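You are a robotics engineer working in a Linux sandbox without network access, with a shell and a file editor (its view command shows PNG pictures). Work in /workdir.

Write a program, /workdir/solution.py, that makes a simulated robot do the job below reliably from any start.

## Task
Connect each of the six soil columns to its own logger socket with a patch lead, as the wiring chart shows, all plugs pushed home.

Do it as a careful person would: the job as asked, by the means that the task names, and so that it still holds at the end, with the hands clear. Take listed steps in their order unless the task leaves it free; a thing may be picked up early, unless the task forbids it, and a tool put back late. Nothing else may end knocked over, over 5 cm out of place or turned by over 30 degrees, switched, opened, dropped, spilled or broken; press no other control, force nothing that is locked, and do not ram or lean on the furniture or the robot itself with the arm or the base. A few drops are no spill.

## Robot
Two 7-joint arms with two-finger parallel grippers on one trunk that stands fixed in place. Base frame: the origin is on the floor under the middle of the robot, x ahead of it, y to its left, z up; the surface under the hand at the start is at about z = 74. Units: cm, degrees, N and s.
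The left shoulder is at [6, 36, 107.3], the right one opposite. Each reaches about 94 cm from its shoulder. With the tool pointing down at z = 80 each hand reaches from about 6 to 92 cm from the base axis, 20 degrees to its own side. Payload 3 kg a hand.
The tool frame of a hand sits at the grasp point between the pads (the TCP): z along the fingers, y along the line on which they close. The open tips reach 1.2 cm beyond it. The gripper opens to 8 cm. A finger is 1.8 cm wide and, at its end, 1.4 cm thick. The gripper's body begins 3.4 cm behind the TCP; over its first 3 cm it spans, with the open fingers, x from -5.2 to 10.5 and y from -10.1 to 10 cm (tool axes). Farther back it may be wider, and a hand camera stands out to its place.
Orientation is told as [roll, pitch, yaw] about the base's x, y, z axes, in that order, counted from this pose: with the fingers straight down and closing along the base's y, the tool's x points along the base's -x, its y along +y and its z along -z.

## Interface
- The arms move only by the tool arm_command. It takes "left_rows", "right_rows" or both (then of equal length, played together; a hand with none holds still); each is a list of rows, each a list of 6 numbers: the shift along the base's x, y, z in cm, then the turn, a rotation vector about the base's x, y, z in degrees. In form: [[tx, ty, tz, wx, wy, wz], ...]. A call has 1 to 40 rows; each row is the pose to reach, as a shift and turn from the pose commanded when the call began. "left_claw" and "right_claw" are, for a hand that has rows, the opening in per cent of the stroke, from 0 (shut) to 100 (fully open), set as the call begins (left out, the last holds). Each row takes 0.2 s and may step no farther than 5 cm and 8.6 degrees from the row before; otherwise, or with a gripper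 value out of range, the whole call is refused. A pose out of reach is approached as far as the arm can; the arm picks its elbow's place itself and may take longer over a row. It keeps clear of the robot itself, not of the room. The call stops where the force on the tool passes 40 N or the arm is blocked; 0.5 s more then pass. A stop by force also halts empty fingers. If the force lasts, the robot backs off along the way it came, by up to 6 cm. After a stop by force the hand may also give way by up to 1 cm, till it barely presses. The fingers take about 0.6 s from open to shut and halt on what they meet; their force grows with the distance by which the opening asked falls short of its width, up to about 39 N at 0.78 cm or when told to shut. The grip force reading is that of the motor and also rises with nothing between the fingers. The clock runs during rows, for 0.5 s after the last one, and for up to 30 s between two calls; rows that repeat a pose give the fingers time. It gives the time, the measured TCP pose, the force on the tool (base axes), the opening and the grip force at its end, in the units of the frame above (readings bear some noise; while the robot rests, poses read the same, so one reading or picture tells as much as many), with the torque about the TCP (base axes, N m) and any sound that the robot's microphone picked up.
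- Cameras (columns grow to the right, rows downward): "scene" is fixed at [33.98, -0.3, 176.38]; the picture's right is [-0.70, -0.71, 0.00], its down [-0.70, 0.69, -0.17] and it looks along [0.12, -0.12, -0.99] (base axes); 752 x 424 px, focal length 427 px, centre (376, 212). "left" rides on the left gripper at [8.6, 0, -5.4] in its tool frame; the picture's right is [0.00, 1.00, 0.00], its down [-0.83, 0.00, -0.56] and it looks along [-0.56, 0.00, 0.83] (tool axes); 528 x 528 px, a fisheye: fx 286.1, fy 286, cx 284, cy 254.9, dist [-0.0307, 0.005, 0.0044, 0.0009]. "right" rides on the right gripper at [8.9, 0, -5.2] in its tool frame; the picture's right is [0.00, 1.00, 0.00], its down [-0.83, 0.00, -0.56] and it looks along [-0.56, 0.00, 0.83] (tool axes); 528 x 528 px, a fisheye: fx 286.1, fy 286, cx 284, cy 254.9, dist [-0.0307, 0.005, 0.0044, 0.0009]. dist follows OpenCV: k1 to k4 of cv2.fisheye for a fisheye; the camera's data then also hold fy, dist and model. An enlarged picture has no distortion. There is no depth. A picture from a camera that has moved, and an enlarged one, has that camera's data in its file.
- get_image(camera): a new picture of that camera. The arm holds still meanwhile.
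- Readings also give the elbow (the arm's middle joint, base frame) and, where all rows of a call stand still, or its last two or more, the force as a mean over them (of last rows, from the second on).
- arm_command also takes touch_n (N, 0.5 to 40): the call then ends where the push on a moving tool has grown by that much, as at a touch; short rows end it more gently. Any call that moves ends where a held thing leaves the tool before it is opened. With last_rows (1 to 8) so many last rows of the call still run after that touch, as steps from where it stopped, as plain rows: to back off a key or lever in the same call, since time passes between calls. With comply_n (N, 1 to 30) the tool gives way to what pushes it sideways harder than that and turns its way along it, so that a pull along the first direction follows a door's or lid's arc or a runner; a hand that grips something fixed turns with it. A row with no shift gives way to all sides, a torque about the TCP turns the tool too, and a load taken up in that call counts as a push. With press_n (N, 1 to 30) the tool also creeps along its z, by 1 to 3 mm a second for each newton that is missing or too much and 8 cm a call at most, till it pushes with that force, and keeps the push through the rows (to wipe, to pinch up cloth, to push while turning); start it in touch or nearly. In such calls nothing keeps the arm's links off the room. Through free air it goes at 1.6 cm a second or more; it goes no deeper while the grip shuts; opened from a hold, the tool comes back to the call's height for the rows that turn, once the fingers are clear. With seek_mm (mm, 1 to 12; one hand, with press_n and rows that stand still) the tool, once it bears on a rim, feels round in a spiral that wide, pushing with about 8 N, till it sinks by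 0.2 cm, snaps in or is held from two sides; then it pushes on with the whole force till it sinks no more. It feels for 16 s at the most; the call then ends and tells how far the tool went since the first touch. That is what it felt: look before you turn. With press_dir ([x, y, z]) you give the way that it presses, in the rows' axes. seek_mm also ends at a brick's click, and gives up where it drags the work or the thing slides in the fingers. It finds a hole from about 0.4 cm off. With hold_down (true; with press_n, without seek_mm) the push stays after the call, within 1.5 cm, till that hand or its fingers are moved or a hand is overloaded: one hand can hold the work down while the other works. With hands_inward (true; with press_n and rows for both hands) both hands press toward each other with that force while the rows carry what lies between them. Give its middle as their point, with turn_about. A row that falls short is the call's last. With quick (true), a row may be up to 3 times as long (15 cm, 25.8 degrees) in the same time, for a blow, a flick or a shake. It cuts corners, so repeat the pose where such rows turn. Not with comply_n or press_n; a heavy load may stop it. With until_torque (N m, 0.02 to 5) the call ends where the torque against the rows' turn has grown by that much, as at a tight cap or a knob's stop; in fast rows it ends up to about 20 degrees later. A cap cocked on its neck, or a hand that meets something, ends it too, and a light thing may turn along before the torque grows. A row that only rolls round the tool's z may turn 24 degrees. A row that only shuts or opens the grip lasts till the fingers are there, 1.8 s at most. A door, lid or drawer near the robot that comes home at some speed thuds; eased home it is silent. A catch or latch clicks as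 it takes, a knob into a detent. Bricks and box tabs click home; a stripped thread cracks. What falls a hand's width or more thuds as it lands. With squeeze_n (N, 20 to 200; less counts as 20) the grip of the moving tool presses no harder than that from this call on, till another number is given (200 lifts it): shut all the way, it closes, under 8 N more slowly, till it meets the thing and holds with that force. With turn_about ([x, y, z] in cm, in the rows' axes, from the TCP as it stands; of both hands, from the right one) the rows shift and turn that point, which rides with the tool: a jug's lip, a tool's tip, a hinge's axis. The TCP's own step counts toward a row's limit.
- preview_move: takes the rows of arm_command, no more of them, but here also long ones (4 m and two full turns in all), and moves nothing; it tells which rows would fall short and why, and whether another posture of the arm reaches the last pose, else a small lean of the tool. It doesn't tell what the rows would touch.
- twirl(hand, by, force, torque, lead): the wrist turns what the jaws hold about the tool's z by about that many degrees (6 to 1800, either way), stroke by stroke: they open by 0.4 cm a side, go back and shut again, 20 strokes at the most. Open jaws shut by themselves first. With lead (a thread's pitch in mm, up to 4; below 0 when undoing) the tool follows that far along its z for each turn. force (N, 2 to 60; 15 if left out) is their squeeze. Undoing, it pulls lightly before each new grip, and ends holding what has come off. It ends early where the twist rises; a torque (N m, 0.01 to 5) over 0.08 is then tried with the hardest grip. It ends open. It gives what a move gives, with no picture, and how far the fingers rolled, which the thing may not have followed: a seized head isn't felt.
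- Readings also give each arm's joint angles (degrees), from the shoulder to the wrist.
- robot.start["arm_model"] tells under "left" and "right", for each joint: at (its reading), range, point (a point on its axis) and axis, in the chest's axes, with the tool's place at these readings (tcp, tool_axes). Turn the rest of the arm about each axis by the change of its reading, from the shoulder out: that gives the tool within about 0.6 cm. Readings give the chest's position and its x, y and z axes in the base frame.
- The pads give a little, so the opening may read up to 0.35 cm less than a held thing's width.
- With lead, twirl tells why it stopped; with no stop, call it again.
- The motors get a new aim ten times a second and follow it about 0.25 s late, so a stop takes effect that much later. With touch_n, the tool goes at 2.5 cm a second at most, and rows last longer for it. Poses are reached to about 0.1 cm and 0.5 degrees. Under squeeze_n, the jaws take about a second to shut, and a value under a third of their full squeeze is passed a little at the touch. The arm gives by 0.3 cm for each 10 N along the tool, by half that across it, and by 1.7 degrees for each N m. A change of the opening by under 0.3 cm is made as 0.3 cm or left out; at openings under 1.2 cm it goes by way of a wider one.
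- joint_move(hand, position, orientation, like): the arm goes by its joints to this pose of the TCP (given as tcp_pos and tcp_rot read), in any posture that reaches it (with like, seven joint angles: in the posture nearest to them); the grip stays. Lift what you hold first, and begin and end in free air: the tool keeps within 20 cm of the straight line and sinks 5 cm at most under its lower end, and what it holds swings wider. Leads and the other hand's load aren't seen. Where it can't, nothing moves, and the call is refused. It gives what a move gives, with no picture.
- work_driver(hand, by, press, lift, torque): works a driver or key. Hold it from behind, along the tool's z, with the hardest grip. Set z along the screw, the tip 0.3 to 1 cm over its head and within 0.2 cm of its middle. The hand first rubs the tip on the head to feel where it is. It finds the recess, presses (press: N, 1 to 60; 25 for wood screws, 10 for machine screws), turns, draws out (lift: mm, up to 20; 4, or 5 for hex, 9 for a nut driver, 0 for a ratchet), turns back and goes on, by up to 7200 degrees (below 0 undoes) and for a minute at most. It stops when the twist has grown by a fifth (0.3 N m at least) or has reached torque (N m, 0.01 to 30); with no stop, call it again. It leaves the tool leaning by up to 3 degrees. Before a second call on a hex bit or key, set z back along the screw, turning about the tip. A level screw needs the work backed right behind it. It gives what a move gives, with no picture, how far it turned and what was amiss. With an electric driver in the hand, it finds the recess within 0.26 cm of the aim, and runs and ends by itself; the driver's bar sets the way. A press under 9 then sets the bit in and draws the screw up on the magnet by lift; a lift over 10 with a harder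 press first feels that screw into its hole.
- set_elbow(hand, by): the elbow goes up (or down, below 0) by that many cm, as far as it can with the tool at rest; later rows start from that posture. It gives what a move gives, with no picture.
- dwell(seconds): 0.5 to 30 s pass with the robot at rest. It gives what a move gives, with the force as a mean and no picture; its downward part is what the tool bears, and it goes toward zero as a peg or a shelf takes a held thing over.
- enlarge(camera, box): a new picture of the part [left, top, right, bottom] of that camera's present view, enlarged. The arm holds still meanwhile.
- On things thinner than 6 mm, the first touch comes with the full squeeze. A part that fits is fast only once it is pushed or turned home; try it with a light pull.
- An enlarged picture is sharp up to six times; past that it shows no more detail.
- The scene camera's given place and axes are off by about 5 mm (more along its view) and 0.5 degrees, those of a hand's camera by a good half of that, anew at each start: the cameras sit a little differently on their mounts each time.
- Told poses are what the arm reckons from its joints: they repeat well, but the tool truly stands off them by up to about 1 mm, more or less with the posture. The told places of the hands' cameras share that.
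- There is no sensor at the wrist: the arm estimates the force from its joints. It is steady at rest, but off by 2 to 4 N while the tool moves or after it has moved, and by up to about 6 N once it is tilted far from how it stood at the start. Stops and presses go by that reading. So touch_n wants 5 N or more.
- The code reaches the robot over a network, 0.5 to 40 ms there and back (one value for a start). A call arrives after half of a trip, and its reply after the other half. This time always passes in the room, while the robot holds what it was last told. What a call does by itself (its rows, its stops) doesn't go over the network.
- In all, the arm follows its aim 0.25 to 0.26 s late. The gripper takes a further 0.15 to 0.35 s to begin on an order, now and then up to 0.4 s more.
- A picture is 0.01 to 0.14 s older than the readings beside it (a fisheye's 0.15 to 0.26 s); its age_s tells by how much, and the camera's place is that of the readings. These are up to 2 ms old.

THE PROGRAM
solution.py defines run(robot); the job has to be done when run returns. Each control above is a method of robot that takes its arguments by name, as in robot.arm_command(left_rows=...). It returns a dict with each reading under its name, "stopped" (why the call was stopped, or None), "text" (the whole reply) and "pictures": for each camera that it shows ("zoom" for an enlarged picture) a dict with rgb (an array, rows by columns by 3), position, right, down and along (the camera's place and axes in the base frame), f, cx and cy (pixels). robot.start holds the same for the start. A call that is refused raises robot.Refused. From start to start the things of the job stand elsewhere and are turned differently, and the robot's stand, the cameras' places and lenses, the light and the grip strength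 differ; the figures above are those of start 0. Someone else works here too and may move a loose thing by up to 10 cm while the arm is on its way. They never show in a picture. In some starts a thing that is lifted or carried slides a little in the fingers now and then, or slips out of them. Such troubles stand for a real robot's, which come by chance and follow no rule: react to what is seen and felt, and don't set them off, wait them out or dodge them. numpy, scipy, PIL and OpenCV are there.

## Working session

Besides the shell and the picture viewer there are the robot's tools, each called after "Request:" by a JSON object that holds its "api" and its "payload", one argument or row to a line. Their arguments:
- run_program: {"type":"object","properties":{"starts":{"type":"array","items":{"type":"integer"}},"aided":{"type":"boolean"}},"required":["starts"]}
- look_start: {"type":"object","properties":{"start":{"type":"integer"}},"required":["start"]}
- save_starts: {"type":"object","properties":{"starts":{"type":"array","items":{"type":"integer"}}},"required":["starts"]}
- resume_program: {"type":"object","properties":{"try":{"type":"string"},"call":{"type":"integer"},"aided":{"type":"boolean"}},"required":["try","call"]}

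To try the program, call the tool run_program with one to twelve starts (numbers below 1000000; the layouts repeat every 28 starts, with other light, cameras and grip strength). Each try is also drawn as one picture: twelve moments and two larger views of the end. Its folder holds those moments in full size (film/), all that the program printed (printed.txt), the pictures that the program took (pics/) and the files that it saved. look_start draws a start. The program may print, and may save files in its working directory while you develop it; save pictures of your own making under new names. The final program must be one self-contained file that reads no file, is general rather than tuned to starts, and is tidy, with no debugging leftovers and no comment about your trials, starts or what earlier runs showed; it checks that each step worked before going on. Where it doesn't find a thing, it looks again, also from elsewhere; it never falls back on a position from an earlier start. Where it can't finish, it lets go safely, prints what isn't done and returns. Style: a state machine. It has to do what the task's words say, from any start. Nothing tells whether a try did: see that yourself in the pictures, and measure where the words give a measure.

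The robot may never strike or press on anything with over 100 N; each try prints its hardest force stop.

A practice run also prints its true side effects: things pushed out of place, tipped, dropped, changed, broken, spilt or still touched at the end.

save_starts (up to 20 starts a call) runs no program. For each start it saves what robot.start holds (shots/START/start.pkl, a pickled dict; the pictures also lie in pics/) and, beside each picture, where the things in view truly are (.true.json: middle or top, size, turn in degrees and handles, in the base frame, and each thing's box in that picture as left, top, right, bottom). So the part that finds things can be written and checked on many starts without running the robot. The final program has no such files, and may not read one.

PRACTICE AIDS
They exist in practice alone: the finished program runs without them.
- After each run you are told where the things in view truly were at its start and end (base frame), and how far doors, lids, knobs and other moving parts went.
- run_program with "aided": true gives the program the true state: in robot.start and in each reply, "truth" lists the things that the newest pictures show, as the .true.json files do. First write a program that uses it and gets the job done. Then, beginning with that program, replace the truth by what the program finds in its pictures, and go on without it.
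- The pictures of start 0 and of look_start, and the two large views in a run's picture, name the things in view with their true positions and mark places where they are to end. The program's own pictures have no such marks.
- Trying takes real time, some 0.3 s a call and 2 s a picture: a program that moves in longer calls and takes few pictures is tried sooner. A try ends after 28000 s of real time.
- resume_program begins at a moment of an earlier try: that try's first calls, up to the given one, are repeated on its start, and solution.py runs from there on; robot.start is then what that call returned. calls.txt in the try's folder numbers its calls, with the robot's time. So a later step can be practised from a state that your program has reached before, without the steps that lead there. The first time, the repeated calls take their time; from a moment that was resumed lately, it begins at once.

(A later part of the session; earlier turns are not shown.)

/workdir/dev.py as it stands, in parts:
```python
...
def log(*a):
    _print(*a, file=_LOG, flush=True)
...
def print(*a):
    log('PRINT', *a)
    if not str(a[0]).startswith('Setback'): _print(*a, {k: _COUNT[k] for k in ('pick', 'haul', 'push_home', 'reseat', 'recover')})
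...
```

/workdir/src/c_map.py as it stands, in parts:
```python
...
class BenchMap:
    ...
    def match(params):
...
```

Request:
{"api": "run_program", "payload": {
  "starts": [30,31,32,33,34,35,36,37,38,39,40,41]
}}

```text
start 30: the program ran to its end; ended at 997 s after 370 calls; force stops 0; side effects: none; picture: runs/015_start30/film.png
truly, at the start (base frame, cm): red patch lead middle [51.0, 27.0, 74.3]; red jack plug middle [49.6, 12.4, 74.6], turned 84.0 degrees; red jack plug middle [53.6, 12.5, 74.6], turned 77.0 degrees; yellow patch lead middle [46.4, -14.8, 74.1]; yellow jack plug middle [49.6, -0.4, 74.6], turned -107.0 degrees; yellow jack plug middle [53.4, -1.8, 74.6], turned -17.0 degrees; green patch lead middle [61.2, 30.1, 74.3]; green jack plug middle [60.0, 15.4, 74.6], turned 100.0 degrees; green jack plug middle [64.0, 15.6, 74.6], turned 136.0 degrees; blue patch lead middle [62.9, -13.5, 74.3]; blue jack plug middle [57.5, 0.3, 74.6], turned 94.0 degrees; blue jack plug middle [61.4, 1.2, 74.6], turned 106.0 degrees; purple patch lead middle [74.7, 20.8, 74.3]; purple jack plug middle [70.9, 7.5, 74.6], turned -23.0 degrees; purple jack plug middle [74.5, 5.7, 74.6], turned 81.0 degrees; orange patch lead middle [73.7, -20.2, 74.3]
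truly, at the end (base frame, cm): red patch lead middle [67.8, 14.0, 77.4]; red jack plug middle [75.9, 21.0, 78.6], turned 175.0 degrees; red jack plug middle [75.9, -2.5, 78.5], turned -128.0 degrees; yellow patch lead middle [67.2, -6.1, 77.7]; yellow jack plug middle [75.9, -15.0, 78.5], turned -178.0 degrees; yellow jack plug middle [75.9, 8.5, 78.5], turned 81.0 degrees; green patch lead middle [64.6, 22.0, 75.7]; green jack plug middle [75.9, 4.9, 78.5], turned -106.0 degrees; green jack plug middle [75.9, 38.0, 78.5], turned -24.0 degrees; blue patch lead middle [67.8, -15.8, 77.4]; blue jack plug middle [75.9, -32.0, 78.5], turned 128.0 degrees; blue jack plug middle [75.9, 1.1, 78.5], turned 55.0 degrees; purple patch lead middle [67.0, 25.9, 76.7]; purple jack plug middle [75.8, 29.5, 78.5], turned 102.0 degrees; purple jack plug middle [75.9, 12.3, 78.5], turned -136.0 degrees; orange patch lead middle [64.0, -16.3, 76.0]
All six columns are connected. {'pick': 12, 'haul': 4, 'push_home': 12, 'reseat': 0, 'recover': 1}

start 31: the program ran to its end; ended at 1168 s after 419 calls; force stops 0; side effects: none; picture: runs/015_start31/film.png
truly, at the start (base frame, cm): red patch lead middle [47.2, 3.3, 74.3]; red jack plug middle [45.0, -11.3, 74.6], turned 79.0 degrees; red jack plug middle [49.0, -11.3, 74.6], turned 119.0 degrees; yellow patch lead middle [41.1, -38.0, 74.0]; yellow jack plug middle [44.4, -23.6, 74.6], turned -42.0 degrees; yellow jack plug middle [48.2, -25.1, 74.6], turned -17.0 degrees; green patch lead middle [56.1, 9.9, 74.3]; green jack plug middle [50.0, -4.0, 74.6], turned 38.0 degrees; green jack plug middle [55.3, -4.5, 74.6], turned -113.0 degrees; blue patch lead middle [55.5, -35.2, 74.3]; blue jack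 plug middle [52.5, -21.2, 74.6], turned 171.0 degrees; blue jack plug middle [56.5, -20.1, 74.6], turned 136.0 degrees; purple patch lead middle [59.5, -0.2, 74.3]; purple jack plug middle [60.4, -14.9, 74.6], turned 136.0 degrees; purple jack plug middle [64.3, -14.2, 74.6], turned 35.0 degrees; orange patch lead middle [58.0, -38.2, 74.4]
truly, at the end (base frame, cm): red patch lead middle [59.3, -10.7, 76.9]; red jack plug middle [70.9, 1.0, 78.5], turned -90.0 degrees; red jack plug middle [70.9, -22.6, 78.5], turned -122.0 degrees; yellow patch lead middle [59.4, -23.0, 76.3]; yellow jack plug middle [70.9, -35.0, 78.5], turned -160.0 degrees; yellow jack plug middle [70.9, -11.5, 78.5], turned -19.0 degrees; green patch lead middle [66.6, 2.8, 76.4]; green jack plug middle [70.9, 18.0, 78.5], turned -22.0 degrees; green jack plug middle [70.9, -15.2, 78.5], turned 154.0 degrees; blue patch lead middle [61.3, -35.3, 77.1]; blue jack plug middle [70.9, -52.0, 78.5], turned 85.0 degrees; blue jack plug middle [70.9, -18.9, 78.5], turned 89.0 degrees; purple patch lead middle [55.0, -38.1, 75.8]; purple jack plug middle [60.0, -28.9, 75.0], turned 43.0 degrees; purple jack plug middle [52.1, -23.5, 74.8], turned 36.0 degrees; orange patch lead middle [59.4, -35.7, 75.5]
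Not connected: columns [2], counted from the left. {'pick': 10, 'haul': 16, 'push_home': 10, 'reseat': 0, 'recover': 4}

start 32: the program ran to its end; ended at 1311 s after 449 calls; force stops 0; side effects: none; picture: runs/015_start32/film.png
truly, at the start (base frame, cm): red patch lead middle [41.7, 24.5, 74.3]; red jack plug middle [42.4, 9.8, 74.6], turned 92.0 degrees; red jack plug middle [46.3, 10.5, 74.6], turned 85.0 degrees; yellow patch lead middle [49.6, -32.7, 74.3]; yellow jack plug middle [46.2, -18.3, 74.6], turned 121.0 degrees; yellow jack plug middle [50.1, -17.9, 74.6], turned 65.0 degrees; green patch lead middle [52.1, 14.9, 74.3]; green jack plug middle [46.0, 1.5, 74.6], turned 81.0 degrees; green jack plug middle [49.8, 0.3, 74.6], turned 116.0 degrees; blue patch lead middle [61.4, -29.8, 74.3]; blue jack plug middle [58.6, -15.3, 74.6], turned -66.0 degrees; blue jack plug middle [62.6, -15.0, 74.6], turned 119.0 degrees; purple patch lead middle [62.5, 20.7, 74.3]; purple jack plug middle [57.6, 6.8, 74.6], turned 109.0 degrees; purple jack plug middle [61.5, 6.0, 74.6], turned 53.0 degrees; orange patch lead middle [58.6, -17.3, 74.3]
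truly, at the end (base frame, cm): red patch lead middle [48.8, -4.0, 76.4]; red jack plug middle [56.4, -10.0, 74.6], turned -90.0 degrees; red jack plug middle [65.9, -7.5, 78.5], turned -101.0 degrees; yellow patch lead middle [48.5, -10.9, 76.1]; yellow jack plug middle [32.2, -16.8, 66.9], turned -59.0 degrees; yellow jack plug middle [65.9, 3.5, 78.5], turned -19.0 degrees; green patch lead middle [57.3, 18.1, 77.0]; green jack plug middle [65.9, 33.0, 78.5], turned 30.0 degrees; green jack plug middle [65.8, -0.1, 78.5], turned -109.0 degrees; blue patch lead middle [53.6, -18.6, 76.2]; blue jack plug middle [65.9, -28.5, 78.5], turned 54.0 degrees; blue jack plug middle [65.9, -11.2, 78.5], turned 27.0 degrees; purple patch lead middle [56.8, 20.0, 77.0]; purple jack plug middle [65.9, 24.5, 78.5], turned 140.0 degrees; purple jack plug middle [65.9, 7.3, 78.5], turned -132.0 degrees; orange patch lead middle [57.2, -20.3, 77.2]
Not connected: columns [3, 4], counted from the left. {'pick': 12, 'haul': 16, 'push_home': 10, 'reseat': 0, 'recover': 7}

start 33: the program ran to its end; ended at 1386 s after 521 calls; force stops 0; side effects: none; picture: runs/015_start33/film.png
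truly, at the start (base frame, cm): red patch lead middle [51.8, 18.0, 74.3]; red jack plug middle [50.4, 3.3, 74.6], turned 84.0 degrees; red jack plug middle [54.4, 3.4, 74.6], turned 77.0 degrees; yellow patch lead middle [48.2, -34.8, 74.2]; yellow jack plug middle [49.9, -20.1, 74.6], turned 11.0 degrees; yellow jack plug middle [53.7, -21.1, 74.6], turned 9.0 degrees; green patch lead middle [63.9, 6.8, 74.3]; green jack plug middle [56.9, -6.2, 74.6], turned 70.0 degrees; green jack plug middle [60.7, -7.6, 74.6], turned 109.0 degrees; blue patch lead middle [61.7, -35.2, 74.3]; blue jack plug middle [57.6, -21.0, 74.6], turned 89.0 degrees; blue jack plug middle [61.5, -20.4, 74.6], turned 101.0 degrees; purple patch lead middle [73.0, 12.3, 74.5]; purple jack plug middle [66.7, -1.0, 74.6], turned 88.0 degrees; purple jack plug middle [70.6, -2.1, 74.6], turned 78.0 degrees; orange patch lead middle [70.6, -35.3, 74.3]
truly, at the end (base frame, cm): red patch lead middle [53.3, -14.3, 72.3]; red jack plug middle [43.3, -13.6, 53.7], turned -105.0 degrees; red jack plug middle [75.9, -17.5, 78.5], turned -126.0 degrees; yellow patch lead middle [61.2, -18.1, 75.7]; yellow jack plug middle [63.4, -24.6, 75.5], turned -157.0 degrees; yellow jack plug middle [75.9, -6.5, 78.5], turned -83.0 degrees; green patch lead middle [67.2, 8.6, 76.4]; green jack plug middle [75.9, 23.0, 78.5], turned 41.0 degrees; green jack plug middle [75.9, -10.1, 78.5], turned -104.0 degrees; blue patch lead middle [67.0, -30.1, 76.4]; blue jack plug middle [75.9, -47.0, 78.5], turned -90.0 degrees; blue jack plug middle [75.8, -13.9, 78.5], turned -90.0 degrees; purple patch lead middle [64.4, 10.0, 75.9]; purple jack plug middle [75.9, 14.5, 78.5], turned 87.0 degrees; purple jack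 plug middle [75.8, -2.7, 78.5], turned 17.0 degrees; orange patch lead middle [63.7, -30.1, 76.1]
Not connected: columns [3, 4], counted from the left. {'pick': 14, 'haul': 16, 'push_home': 10, 'reseat': 0, 'recover': 10}

start 34: the program ran to its end; ended at 1049 s after 433 calls; force stops 0; side effects: wj purple lead a on the floor; wj purple lead b on the floor; picture: runs/015_start34/film.png
truly, at the start (base frame, cm): red patch lead middle [55.5, 15.1, 75.4]; red jack plug middle [49.1, 2.2, 74.6], turned 157.0 degrees; red jack plug middle [52.8, 0.6, 74.6], turned 169.0 degrees; yellow patch lead middle [46.8, -22.6, 74.1]; yellow jack plug middle [50.4, -8.3, 74.6], turned -30.0 degrees; yellow jack plug middle [54.1, -9.8, 74.6], turned -19.0 degrees; green patch lead middle [59.1, 16.2, 74.4]; green jack plug middle [58.5, 2.7, 74.6], turned -87.0 degrees; green jack plug middle [62.2, 0.7, 74.6], turned 103.0 degrees; blue patch lead middle [55.1, -34.9, 74.3]; blue jack plug middle [55.2, -20.0, 74.6], turned 48.0 degrees; blue jack plug middle [60.4, -21.0, 74.6], turned -123.0 degrees; purple patch lead middle [64.9, 17.4, 74.4]; purple jack plug middle [70.0, 3.5, 74.6], turned 68.0 degrees; purple jack plug middle [73.5, 5.4, 74.6], turned 33.0 degrees; orange patch lead middle [59.7, -25.4, 74.3]
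truly, at the end (base frame, cm): red patch lead middle [67.8, 3.2, 77.5]; red jack plug middle [75.9, 11.0, 78.5], turned -90.0 degrees; red jack plug middle [75.9, -12.5, 78.5], turned 97.0 degrees; yellow patch lead middle [64.4, -13.1, 76.5]; yellow jack plug middle [75.9, -25.0, 78.5], turned -171.0 degrees; yellow jack plug middle [75.9, -1.5, 78.5], turned -49.0 degrees; green patch lead middle [69.6, 10.8, 76.1]; green jack plug middle [75.9, 27.9, 78.5], turned -143.0 degrees; green jack plug middle [75.9, -5.2, 78.5], turned -111.0 degrees; blue patch lead middle [69.3, -27.3, 77.5]; blue jack plug middle [75.9, -42.0, 78.5], turned 129.0 degrees; blue jack plug middle [75.9, -8.9, 78.5], turned -10.0 degrees; purple patch lead middle [27.7, 48.4, 0.3]; purple jack plug middle [41.6, 54.1, 0.6], turned 61.0 degrees; purple jack plug middle [27.5, 64.5, 0.6], turned 107.0 degrees; orange patch lead middle [63.2, -25.1, 76.0]
Not connected: columns [2], counted from the left. {'pick': 11, 'haul': 16, 'push_home': 10, 'reseat': 0, 'recover': 10}

start 35: the program ran to its end; ended at 1161 s after 459 calls; force stops 0; side effects: none; picture: runs/015_start35/film.png
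truly, at the start (base frame, cm): red patch lead middle [45.6, 10.9, 74.3]; red jack plug middle [43.1, -3.6, 74.6], turned 79.0 degrees; red jack plug middle [47.1, -3.7, 74.6], turned 72.0 degrees; yellow patch lead middle [44.1, -37.7, 74.3]; yellow jack plug middle [43.8, -23.0, 74.6], turned 108.0 degrees; yellow jack plug middle [47.8, -23.4, 74.6], turned 53.0 degrees; green patch lead middle [58.4, 15.2, 74.3]; green jack plug middle [53.4, 1.3, 74.6], turned 85.0 degrees; green jack plug middle [57.3, 0.5, 74.6], turned 120.0 degrees; blue patch lead middle [57.2, -22.9, 74.3]; blue jack plug middle [51.9, -9.3, 74.6], turned -162.0 degrees; blue jack plug middle [55.8, -8.0, 74.6], turned 177.0 degrees; purple patch lead middle [69.0, 17.6, 76.5]; purple jack plug middle [64.0, 4.8, 74.6], turned 61.0 degrees; purple jack plug middle [68.0, 4.1, 74.6], turned 61.0 degrees; orange patch lead middle [59.4, -34.8, 74.3]
truly, at the end (base frame, cm): red patch lead middle [60.8, 1.7, 76.8]; red jack plug middle [70.9, 11.0, 78.5], turned -91.0 degrees; red jack plug middle [70.9, -12.5, 78.5], turned 173.0 degrees; yellow patch lead middle [48.2, -8.2, 72.4]; yellow jack plug middle [38.0, -11.7, 53.4], turned -51.0 degrees; yellow jack plug middle [70.9, -1.5, 78.5], turned -78.0 degrees; green patch lead middle [58.9, 7.4, 75.5]; green jack plug middle [54.2, 0.1, 74.6], turned -131.0 degrees; green jack plug middle [70.9, -5.1, 78.5], turned -103.0 degrees; blue patch lead middle [61.7, -25.6, 77.3]; blue jack plug middle [70.9, -42.0, 78.5], turned 99.0 degrees; blue jack plug middle [70.9, -8.9, 78.5], turned -17.0 degrees; purple patch lead middle [57.7, 8.2, 76.2]; purple jack plug middle [70.9, 19.5, 78.5], turned 47.0 degrees; purple jack plug middle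 [70.9, 2.2, 78.5], turned -90.0 degrees; orange patch lead middle [58.8, -26.2, 76.5]
Not connected: columns [1, 4], counted from the left. {'pick': 10, 'haul': 16, 'push_home': 10, 'reseat': 0, 'recover': 8}

start 36: the program ran to its end; ended at 1216 s after 447 calls; force stops 2, the hardest at 65 N; side effects: none; picture: runs/015_start36/film.png
truly, at the start (base frame, cm): red patch lead middle [49.2, 19.6, 74.3]; red jack plug middle [50.5, 4.9, 74.6], turned 94.0 degrees; red jack plug middle [54.4, 5.7, 74.6], turned 90.0 degrees; yellow patch lead middle [50.2, -23.7, 74.3]; yellow jack plug middle [47.8, -9.1, 74.6], turned 117.0 degrees; yellow jack plug middle [51.8, -9.0, 74.6], turned 61.0 degrees; green patch lead middle [62.5, 32.9, 74.3]; green jack plug middle [58.3, 18.7, 74.6], turned 88.0 degrees; green jack plug middle [62.2, 18.1, 74.6], turned 124.0 degrees; blue patch lead middle [63.3, -18.9, 74.3]; blue jack plug middle [57.6, -5.3, 74.6], turned 95.0 degrees; blue jack plug middle [61.5, -4.2, 74.6], turned 108.0 degrees; purple patch lead middle [71.5, 18.5, 74.3]; purple jack plug middle [64.7, 5.4, 74.6], turned 101.0 degrees; purple jack plug middle [68.5, 4.1, 74.6], turned 45.0 degrees; orange patch lead middle [74.8, -16.2, 74.5]
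truly, at the end (base frame, cm): red patch lead middle [64.9, 9.4, 76.7]; red jack plug middle [75.9, 21.0, 78.5], turned -46.0 degrees; red jack plug middle [75.9, -2.5, 78.5], turned -95.0 degrees; yellow patch lead middle [62.7, -2.1, 76.8]; yellow jack plug middle [75.9, -15.0, 78.5], turned 4.0 degrees; yellow jack plug middle [75.4, 8.5, 78.5], turned -88.0 degrees; green patch lead middle [67.9, 24.1, 76.6]; green jack plug middle [75.9, 38.0, 78.5], turned -19.0 degrees; green jack plug middle [75.9, 4.9, 78.5], turned -104.0 degrees; blue patch lead middle [66.5, -16.4, 77.5]; blue jack plug middle [75.9, -32.0, 78.5], turned 150.0 degrees; blue jack plug middle [75.9, 1.1, 78.5], turned -85.0 degrees; purple patch lead middle [63.8, 21.6, 76.3]; purple jack plug middle [75.9, 29.5, 78.5], turned -94.0 degrees; purple jack plug middle [75.9, 12.2, 78.5], turned -115.0 degrees; orange patch lead middle [64.2, -16.8, 77.0]
Not connected: columns [4], counted from the left. {'pick': 12, 'haul': 5, 'push_home': 13, 'reseat': 4, 'recover': 4}

start 37: the program ran to its end; ended at 1023 s after 369 calls; force stops 1, the hardest at 41 N; side effects: none; picture: runs/015_start37/film.png
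truly, at the start (base frame, cm): red patch lead middle [42.2, 11.3, 74.3]; red jack plug middle [41.7, -3.5, 74.6], turned 87.0 degrees; red jack plug middle [45.7, -3.0, 74.6], turned 80.0 degrees; yellow patch lead middle [41.6, -38.8, 74.3]; yellow jack plug middle [38.4, -24.4, 74.6], turned 120.0 degrees; yellow jack plug middle [42.4, -24.0, 74.6], turned 64.0 degrees; green patch lead middle [50.5, 4.6, 74.3]; green jack plug middle [48.3, -10.0, 74.6], turned 96.0 degrees; green jack plug middle [52.3, -10.0, 74.6], turned 132.0 degrees; blue patch lead middle [56.5, -41.9, 74.4]; blue jack plug middle [48.3, -29.1, 74.6], turned -163.0 degrees; blue jack plug middle [53.1, -28.1, 74.6], turned -59.0 degrees; purple patch lead middle [63.1, -1.2, 74.3]; purple jack plug middle [57.6, -14.4, 74.6], turned 81.0 degrees; purple jack plug middle [61.2, -16.0, 74.6], turned 64.0 degrees; orange patch lead middle [54.8, -38.8, 74.3]
truly, at the end (base frame, cm): red patch lead middle [41.8, 11.1, 74.3]; red jack plug middle [40.9, -3.8, 74.6], turned -4.0 degrees; red jack plug middle [45.7, -3.0, 74.6], turned 65.0 degrees; yellow patch lead middle [39.3, -38.9, 74.3]; yellow jack plug middle [38.4, -24.4, 74.6], turned -115.0 degrees; yellow jack plug middle [42.3, -24.3, 74.6], turned 96.0 degrees; green patch lead middle [55.1, -25.2, 76.4]; green jack plug middle [52.6, -26.3, 75.4], turned -73.0 degrees; green jack plug middle [65.9, -15.2, 78.5], turned 90.0 degrees; blue patch lead middle [55.0, -35.3, 77.3]; blue jack plug middle [65.9, -18.9, 78.5], turned -162.0 degrees; blue jack plug middle [65.9, -52.0, 78.5], turned -39.0 degrees; purple patch lead middle [54.1, -1.8, 77.7]; purple jack plug middle [65.9, -7.8, 78.5], turned -93.0 degrees; purple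 jack plug middle [65.9, 9.5, 78.5], turned -97.0 degrees; orange patch lead middle [55.3, -23.3, 76.5]
Not connected: columns [1, 3, 4, 5], counted from the left. {'pick': 8, 'haul': 16, 'push_home': 7, 'reseat': 1, 'recover': 6}

start 38: the program ran to its end; ended at 1018 s after 369 calls; force stops 0; side effects: none; picture: runs/015_start38/film.png
truly, at the start (base frame, cm): red patch lead middle [58.7, 21.9, 74.3]; red jack plug middle [49.5, 10.4, 74.6], turned 44.0 degrees; red jack plug middle [52.9, 8.3, 74.6], turned -25.0 degrees; yellow patch lead middle [46.3, -18.4, 74.1]; yellow jack plug middle [49.4, -4.0, 74.6], turned -106.0 degrees; yellow jack plug middle [53.1, -5.3, 74.6], turned -17.0 degrees; green patch lead middle [54.1, 16.4, 74.6]; green jack plug middle [55.7, 1.8, 74.6], turned -70.0 degrees; green jack plug middle [59.5, 3.0, 74.6], turned 110.0 degrees; blue patch lead middle [57.5, -20.6, 74.3]; blue jack plug middle [58.8, -5.9, 74.6], turned 68.0 degrees; blue jack plug middle [62.7, -6.8, 74.6], turned 80.0 degrees; purple patch lead middle [73.7, 20.5, 74.3]; purple jack plug middle [68.4, 7.6, 74.6], turned -9.0 degrees; purple jack plug middle [71.9, 5.6, 74.6], turned 68.0 degrees; orange patch lead middle [74.6, -16.4, 74.3]
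truly, at the end (base frame, cm): red patch lead middle [66.6, 16.7, 77.0]; red jack plug middle [75.9, 33.0, 78.5], turned -90.0 degrees; red jack plug middle [75.9, -0.2, 78.5], turned -109.0 degrees; yellow patch lead middle [45.7, -18.2, 73.9]; yellow jack plug middle [50.1, -4.2, 74.6], turned -50.0 degrees; yellow jack plug middle [53.2, -5.5, 74.6], turned -19.0 degrees; green patch lead middle [59.0, 5.5, 74.7]; green jack plug middle [74.4, 7.1, 74.8], turned 31.0 degrees; green jack plug middle [70.2, 5.3, 74.6], turned 88.0 degrees; blue patch lead middle [65.6, -20.4, 77.4]; blue jack plug middle [75.8, -37.0, 78.5], turned 97.0 degrees; blue jack plug middle [75.9, -3.9, 78.5], turned 90.0 degrees; purple patch lead middle [59.3, 10.8, 75.0]; purple jack plug middle [55.7, -4.9, 74.6], turned 11.0 degrees; purple jack plug middle [75.8, 7.2, 78.5], turned -157.0 degrees; orange patch lead middle [64.0, -20.1, 76.7]
Not connected: columns [2, 3, 4], counted from the left. {'pick': 9, 'haul': 15, 'push_home': 7, 'reseat': 0, 'recover': 10}

start 39: the program ran to its end; ended at 1156 s after 444 calls; force stops 0; side effects: none; picture: runs/015_start39/film.png
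truly, at the start (base frame, cm): red patch lead middle [50.5, 26.2, 74.3]; red jack plug middle [51.2, 11.5, 74.6], turned 92.0 degrees; red jack plug middle [55.1, 12.2, 74.6], turned 89.0 degrees; yellow patch lead middle [48.2, -35.0, 74.3]; yellow jack plug middle [49.9, -20.0, 74.6], turned 57.0 degrees; yellow jack plug middle [53.2, -21.5, 74.6], turned -59.0 degrees; green patch lead middle [57.0, 19.7, 74.3]; green jack plug middle [58.5, 5.0, 74.6], turned 2.0 degrees; green jack plug middle [62.4, 6.0, 74.6], turned 30.0 degrees; blue patch lead middle [57.4, -28.2, 74.3]; blue jack plug middle [58.1, -13.7, 74.6], turned 80.0 degrees; blue jack plug middle [63.3, -14.5, 74.6], turned -117.0 degrees; purple patch lead middle [67.4, 18.8, 74.3]; purple jack plug middle [66.7, 4.5, 74.6], turned 31.0 degrees; purple jack plug middle [71.0, 4.1, 74.6], turned 85.0 degrees; orange patch lead middle [62.8, -19.9, 74.3]
truly, at the end (base frame, cm): red patch lead middle [65.0, 4.6, 76.3]; red jack plug middle [75.9, 16.0, 78.5], turned -90.0 degrees; red jack plug middle [75.9, -7.5, 78.5], turned -111.0 degrees; yellow patch lead middle [71.8, -14.5, 77.0]; yellow jack plug middle [75.8, -20.0, 78.6], turned -168.0 degrees; yellow jack plug middle [75.9, 3.5, 78.5], turned -84.0 degrees; green patch lead middle [66.1, 16.3, 76.9]; green jack plug middle [75.9, 33.0, 78.5], turned 75.0 degrees; green jack plug middle [75.9, -0.1, 78.5], turned -140.0 degrees; blue patch lead middle [66.8, -20.9, 76.4]; blue jack plug middle [75.9, -37.0, 78.5], turned 60.0 degrees; blue jack plug middle [75.9, -3.9, 78.5], turned -60.0 degrees; purple patch lead middle [62.9, 16.9, 76.6]; purple jack plug middle [75.9, 24.5, 78.5], turned -90.0 degrees; purple jack plug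 middle [75.9, 7.2, 78.5], turned -90.0 degrees; orange patch lead middle [63.5, -20.4, 75.9]
All six columns are connected. {'pick': 13, 'haul': 10, 'push_home': 12, 'reseat': 0, 'recover': 4}

start 40: the program ran to its end; ended at 1317 s after 485 calls; force stops 0; side effects: none; picture: runs/015_start40/film.png
truly, at the start (base frame, cm): red patch lead middle [53.5, 16.2, 74.3]; red jack plug middle [51.4, 1.6, 74.6], turned 88.0 degrees; red jack plug middle [55.4, 1.6, 74.6], turned 85.0 degrees; yellow patch lead middle [45.6, -33.1, 74.3]; yellow jack plug middle [45.3, -18.3, 74.6], turned 108.0 degrees; yellow jack plug middle [49.3, -18.8, 74.6], turned 52.0 degrees; green patch lead middle [54.5, 4.2, 74.3]; green jack plug middle [50.7, -10.3, 74.6], turned 149.0 degrees; green jack plug middle [54.6, -9.4, 74.6], turned 60.0 degrees; blue patch lead middle [55.2, -41.2, 74.4]; blue jack plug middle [53.0, -25.9, 74.6], turned 89.0 degrees; blue jack plug middle [56.6, -27.4, 74.8], turned -3.0 degrees; purple patch lead middle [67.9, 14.7, 74.3]; purple jack plug middle [63.8, 1.0, 74.6], turned 88.0 degrees; purple jack plug middle [67.6, -0.3, 74.6], turned 71.0 degrees; orange patch lead middle [59.9, -28.7, 74.3]
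truly, at the end (base frame, cm): red patch lead middle [59.5, -6.0, 76.4]; red jack plug middle [70.9, 6.0, 78.5], turned -47.0 degrees; red jack plug middle [70.9, -17.5, 78.5], turned 100.0 degrees; yellow patch lead middle [62.9, -22.5, 77.5]; yellow jack plug middle [70.9, -30.0, 78.5], turned -8.0 degrees; yellow jack plug middle [70.9, -6.5, 78.5], turned -59.0 degrees; green patch lead middle [62.2, 7.0, 77.0]; green jack plug middle [70.9, 23.0, 78.5], turned 71.0 degrees; green jack plug middle [70.9, -10.1, 78.5], turned 103.0 degrees; blue patch lead middle [66.5, -31.3, 75.9]; blue jack plug middle [70.9, -47.0, 78.5], turned 143.0 degrees; blue jack plug middle [70.9, -13.9, 78.5], turned -77.0 degrees; purple patch lead middle [58.6, 7.1, 76.8]; purple jack plug middle [70.9, 14.5, 78.5], turned 126.0 degrees; purple jack plug middle [70.9, -2.7, 78.5], turned -99.0 degrees; orange patch lead middle [57.9, -32.8, 76.3]
All six columns are connected. {'pick': 12, 'haul': 15, 'push_home': 12, 'reseat': 0, 'recover': 2}

start 41: the program ran to its end; ended at 1156 s after 412 calls; force stops 8, the hardest at 58 N; side effects: wj yellow lead is still touched; picture: runs/015_start41/film.png
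truly, at the start (base frame, cm): red patch lead middle [40.7, 25.0, 74.3]; red jack plug middle [42.0, 10.4, 74.6], turned 94.0 degrees; red jack plug middle [45.9, 11.3, 74.6], turned 137.0 degrees; yellow patch lead middle [44.9, -29.2, 74.3]; yellow jack plug middle [42.3, -14.6, 74.6], turned 117.0 degrees; yellow jack plug middle [46.3, -14.5, 74.6], turned 62.0 degrees; green patch lead middle [48.4, 15.3, 74.3]; green jack plug middle [44.9, 0.9, 74.6], turned 54.0 degrees; green jack plug middle [48.7, 2.1, 74.6], turned -166.0 degrees; blue patch lead middle [50.5, -20.9, 74.3]; blue jack plug middle [47.0, -6.5, 74.6], turned 87.0 degrees; blue jack plug middle [51.0, -6.1, 74.6], turned 99.0 degrees; purple patch lead middle [63.1, 26.5, 74.3]; purple jack plug middle [60.0, 12.0, 74.6], turned 117.0 degrees; purple jack plug middle [64.0, 11.7, 74.6], turned 61.0 degrees; orange patch lead middle [62.3, -29.9, 74.3]
truly, at the end (base frame, cm): red patch lead middle [55.7, 6.1, 78.9]; red jack plug middle [65.9, 16.0, 78.5], turned -90.0 degrees; red jack plug middle [65.9, -7.6, 78.5], turned -96.0 degrees; yellow patch lead middle [54.5, 4.4, 88.1]; yellow jack plug middle [45.6, -1.0, 75.4], turned 61.0 degrees; yellow jack plug middle [65.8, 3.6, 78.6], turned -107.0 degrees; green patch lead middle [57.8, 17.4, 76.9]; green jack plug middle [65.9, 33.0, 78.5], turned -12.0 degrees; green jack plug middle [65.9, -0.1, 78.5], turned 143.0 degrees; blue patch lead middle [57.3, -20.7, 77.5]; blue jack plug middle [65.9, -37.0, 78.5], turned 102.0 degrees; blue jack plug middle [65.9, -3.9, 78.5], turned 89.0 degrees; purple patch lead middle [54.4, 18.2, 77.0]; purple jack plug middle [65.9, 24.5, 78.5], turned -90.0 degrees; purple jack plug middle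 [65.9, 7.3, 78.5], turned -105.0 degrees; orange patch lead middle [53.7, -20.7, 75.9]
Not connected: columns [4], counted from the left. {'pick': 11, 'haul': 10, 'push_home': 11, 'reseat': 0, 'recover': 10}
```

```bash
cd /workdir && cat > st.py <<'E'
import sys,re
# compact story of a run
for d in sys.argv[1:]:
    print('#####',d)
    out=[]; lastpic=''; cov=''; n=''
    for l in open(f'runs/{d}/log.txt'):
        m=re.match(r'#(\d+) pic . (\w+)',l)
        if m and m.group(2)=='overview': lastpic=m.group(1)
        m=re.match(r'#(\d+)',l)
        if m: n=m.group(1)
        if 'is_covered' in l: cov+='C' if 'True' in l else 'f'
        if l.startswith('== survey'): cov=''
        m=re.match(r'== (pick|haul|reseat) (\w+) socket (\d+) plug (.*)',l)
        if m:
            p=re.findall(r'-?[\d.]+',m.group(4))
            ps=f'({float(p[0]):.0f},{float(p[1]):.0f},{float(p[3]):.0f}°,{p[4][1:]})' if p else 'None'
            out.append(f"\n@{lastpic} {m.group(1)} {m.group(2)[:2]}{m.group(3)} {ps} {cov}")
        m=re.match(r'\s+choose_cable_grip \((\w).*, ([\d.]+)\)$',l)
        if m: out.append(f' {m.group(1)} L{float(m.group(2)):.0f}')
        if l.startswith('!! SETBACK'): out.append(f' !!{n} '+l[11:].strip()[:60])
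        if 'POP' in l: out.append(f' POP{n}')
        if 'passed its limit' in l: out.append(f' FORCE{n}')
        if l.startswith('== release'): out.append(' ok')
    print(''.join(out))
E
python3 st.py 015_start30 015_start31 015_start32 015_start33 015_start34 015_start35
```

```text
##### 015_start30

@28 haul or5 (-4,-9,120°,.54) ff r L27
@39 pick or5 (-13,-12,99°,.58) ff ok
@59 pick or10 (-23,-10,117°,.83) f ok
@85 haul pu0 (-2,3,-108°,.34) ff l L28
@96 pick pu0 (-14,5,-97°,.49) fC ok
@115 pick pu7 (-22,4,-105°,.78) f ok
@144 pick bl3 (-15,-2,93°,.40) ff ok
@164 pick bl11 (-21,0,87°,.64) f ok
@186 pick gr2 (-17,13,-85°,.65) Cf ok
@209 haul gr6 (-11,13,-55°,.42) C l L9 !!214 the fingers closed to 0.0 cm, not on the green cable alone
@218 pick gr6 (-8,17,-12°,.61) f ok
@238 pick re4 (-23,10,-86°,.68) ff ok
@262 haul re8 None  l L7
@279 pick re8 (-27,5,161°,.65) f ok
@302 pick ye1 (-23,-5,68°,.65) ff ok
@324 pick ye9 (-32,1,137°,.57) f ok
##### 015_start31

@28 haul or5 (-8,-8,70°,.48) ff r L4
@39 pick or5 (-5,-15,34°,.46) ff ok
@58 pick or10 (-11,-8,51°,.56) f ok
@79 haul pu0 (-8,3,-72°,.46) ff r L8
@93 haul pu0 (-5,4,-44°,.52) ff r L5
@104 haul pu0 (-7,2,-41°,.45) ff r L4
@115 haul pu0 (-8,1,-55°,.54) ff r L7
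@127 haul pu0 (-8,2,-54°,.47) ff r L8
@139 haul pu0 (-9,-5,-58°,.45) CC r L4
@150 haul pu0 (-9,-11,-55°,.53) CC r L7
@161 haul pu0 (-11,-10,-83°,.51) CC r L7 !!165 the fingers met something on the way down
@168 haul pu0 (-11,-10,-85°,.48) CC r L10
@184 haul pu0 (-7,-6,-64°,.51) CC r L10
@201 pick bl3 (-16,-3,89°,.41) ff ok
@221 pick bl11 (-19,3,68°,.52) f ok
@241 pick gr2 (-14,9,-92°,.62) ff ok
@260 pick gr6 (-22,13,-102°,.76) f ok
@281 pick re4 (-22,6,-84°,.73) ff ok
@307 haul re8 None  r L7
@324 haul re8 (-1,2,-161°,.61) f r L149 !!326 the red cable is no longer where it was seen
@329 pick re8 (-18,-4,90°,.62) f ok
@350 pick ye1 (-24,-8,68°,.69) ff ok
@370 pick ye9 (-29,13,100°,.49) f ok
@391 haul pu0 (-12,-13,72°,.62) Cf r L6 !!395 the fingers met something on the way down
@398 haul pu0 (-12,-13,69°,.46) Cf r L6 !!402 the fingers met something on the way down
@409 haul pu0 (-12,-13,-103°,.50) Cf r L9
##### 015_start32

@31 haul bl5 (-4,-13,90°,.36) ff r L26
@44 pick bl5 (-12,-10,86°,.53) ff ok
@66 pick bl10 (-16,-4,71°,.58) f ok
@86 haul pu0 (-5,8,-90°,.49) ff l L27
@99 pick pu0 (-24,-5,-90°,.62) Cf !!103 the fingers met something on the way down
@107 pick pu0 (-24,-5,-90°,.79) Cf !!111 the fingers met something on the way down
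@115 haul pu0 (-21,-5,-84°,.80) CC l L4
@127 pick pu0 (-10,9,-52°,.52) ff ok
@146 pick pu7 (-24,-4,-84°,.62) f ok
@169 pick gr2 (-17,2,-104°,.68) ff ok
@191 pick gr6 (-21,3,-98°,.76) f ok
@212 haul or3 (-9,-1,99°,.50) ff r L32 !!217 the fingers met something on the way down
@220 haul or3 (-9,-1,100°,.54) ff r L37
@231 haul or3 (-10,-5,59°,.57) ff r L4 !!235 the fingers met something on the way down
@238 haul or3 (-10,-5,56°,.57) ff r L4
@249 haul or3 (-9,-5,58°,.56) ff r L26
@260 haul or3 (-14,-6,69°,.64) ff r L4
@271 pick or3 (-11,-6,42°,.59) ff ok
@292 pick or11 (-23,-6,62°,.76) f ok
@312 pick re4 (-21,13,-79°,.81) ff ok
@338 haul re8 None  r L7
@358 haul re8 (-6,-1,24°,.58) f r L4 !!362 the fingers met something on the way down
@365 haul re8 (-6,-0,19°,.63) f r L11 !!369 the fingers met something on the way down
@372 haul re8 (-6,-0,19°,.62) f l L15 !!379 the fingers closed to 0.0 cm, not on the red cable alone
@383 haul re8 (-6,-0,18°,.46) f r L15
@396 haul re8 (-11,-10,6°,.60) C r L4
@407 pick ye1 (-17,-16,107°,.75) ff ok
@433 haul ye9 None  r L8
##### 015_start33

@28 haul or5 (-6,-8,104°,.51) ff r L27
@39 pick or5 (-19,-4,120°,.73) ff ok
@58 pick or10 (-26,-5,98°,.70) f ok
@85 haul pu0 (-6,10,-95°,.55) ff r L49
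@97 haul pu0 (-4,2,-39°,.53) ff r L7
@108 pick pu0 (-10,-4,-43°,.56) ff ok
@127 pick pu7 (-30,14,157°,.55) f ok
@156 haul bl3 (-15,-9,95°,.44) ff r L6
@171 haul bl3 (-12,-15,-72°,.45) ff r L9
@186 haul bl3 (-1,-34,178°,.61) ff r L16 !!188 the blue cable is no longer where it was seen
@195 haul bl3 (-2,-33,-63°,.34) ff r L11
@209 pick bl3 (-12,-35,-99°,.36) ff ok
@235 pick bl11 (-18,3,90°,.52) f ok
@255 pick gr2 (-16,5,-103°,.65) ff ok
@277 pick gr6 (-24,4,-111°,.82) f ok
@298 pick re4 (-20,15,-81°,.84) ff ok
@324 haul re8 None  r L7
@346 haul re8 None  r L8 !!359 the fingers closed to 0.0 cm, not on the red cable alone
@367 haul re8 None  r L11 !!380 the fingers closed to 0.0 cm, not on the red cable alone
@388 haul re8 None  r L13 !!401 the fingers closed to 0.0 cm, not on the red cable alone
@409 haul re8 None  r L16 !!423 the fingers closed to 0.0 cm, not on the red cable alone
@428 pick ye1 (-23,-9,76°,.73) ff ok
@448 haul ye9 (-30,-1,89°,.52) C r L4
@459 pick ye9 (-12,-8,25°,.55) f !!463 the fingers met something on the way down
@466 pick ye9 (-12,-8,25°,.56) f !!470 the fingers met something on the way down
@473 haul ye9 (-12,-8,14°,.53) C r L4
@484 pick ye9 (-13,-10,3°,.58) f !!486 the yellow plug is no longer where it was seen
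@489 pick ye9 (-13,-10,6°,.59) f !!491 the yellow plug is no longer where it was seen
@494 haul ye9 (-13,-10,8°,.59) f r L6
@509 haul ye9 (-8,-17,-32°,.34) f r L9 !!515 the right hand did not get to [ 64.6 -36.8  87.5]
##### 015_start34

@28 haul or5 (-9,-6,64°,.57) ff r L5
@39 pick or5 (-11,-8,64°,.57) ff ok
@58 pick or10 (-13,-4,50°,.76) f ok
@78 haul pu0 (-3,12,-55°,.50) ff l L6
@93 haul pu0 (-4,13,-39°,.41) ff l L5
@108 haul pu0 (-7,10,-61°,.57) Cf l L9
@121 haul pu0 (-2,-34,113°,.61) ff r L19 !!124 the purple cable is no longer where it was seen
@130 haul pu0 None  !!136 the purple lead is not to be seen
@141 haul pu0 None  !!147 the purple lead is not to be seen
@149 pick bl3 (-16,-14,64°,.49) ff ok
@168 pick bl11 (-22,-5,65°,.53) f !!172 the fingers met something on the way down
@175 haul bl11 (-22,-5,57°,.57) C r L13
@186 pick bl11 (-20,-9,79°,.59) f ok
@206 pick gr2 (-15,8,-84°,.68) ff ok
@227 pick gr6 (-20,4,-70°,.79) f ok
@247 pick re4 (-26,8,-107°,.66) ff ok
@276 haul re8 None  r L9
@294 haul re8 (-24,-2,-151°,.77) C r L4
@305 pick re8 (-16,-9,-70°,.67) f ok
@328 pick ye1 (-22,-4,60°,.74) ff ok
@347 pick ye9 (-30,3,121°,.61) f ok
@371 haul pu0 None  !!377 there is no place to take the purple cable
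@382 haul pu0 None  !!388 there is no place to take the purple cable
@393 haul pu0 None  !!399 there is no place to take the purple cable
@404 haul pu0 None  !!410 there is no place to take the purple cable
@415 haul pu0 None  !!421 there is no place to take the purple cable
@426 haul pu0 None  !!432 there is no place to take the purple cable
##### 015_start35

@27 haul or5 (-4,-16,60°,.57) Cf r L5
@38 pick or5 (-4,-20,17°,.60) ff ok
@57 pick or10 (-6,-16,28°,.57) f ok
@77 haul pu0 (-4,11,-101°,.50) ff l L51
@89 haul pu0 (-2,13,-37°,.50) ff l L4
@100 pick pu0 (-8,15,-50°,.64) fC ok
@119 haul pu7 (-16,23,-71°,.71) C l L4
@130 pick pu7 (-5,36,18°,.72) f ok
@153 pick bl3 (-16,-5,90°,.47) ff ok
@173 pick bl11 (-22,1,93°,.59) f ok
@193 haul gr2 (-14,8,-97°,.62) CC l L4
@206 pick gr2 (-11,13,-72°,.69) ff ok
@225 haul gr6 (-18,8,-53°,.76) C l L4 !!229 the fingers met something on the way down
@232 haul gr6 (-18,8,-52°,.70) C l L7 !!236 the fingers met something on the way down
@239 haul gr6 (-18,8,-54°,.70) C l L13 !!243 the fingers met something on the way down
@246 haul gr6 (-18,8,-53°,.65) C l L23 !!250 the fingers met something on the way down
@253 pick re4 (-25,4,-89°,.85) ff ok
@278 haul re8 None  l L8
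@298 pick re8 (-15,-8,-57°,.77) f ok
@319 pick ye1 (-24,-16,82°,.72) ff ok
@346 haul ye9 None  r L9
@367 haul ye9 None  r L7
@388 haul ye9 None  r L10 !!399 the fingers closed to 0.0 cm, not on the yellow cable alone
@407 haul ye9 None  r L12 !!418 the fingers closed to 0.0 cm, not on the yellow cable alone
@426 haul ye9 None  r L14 !!437 the fingers closed to 0.0 cm, not on the yellow cable alone
@445 haul ye9 None  r L16 !!456 the fingers closed to 0.0 cm, not on the yellow cable alone
```

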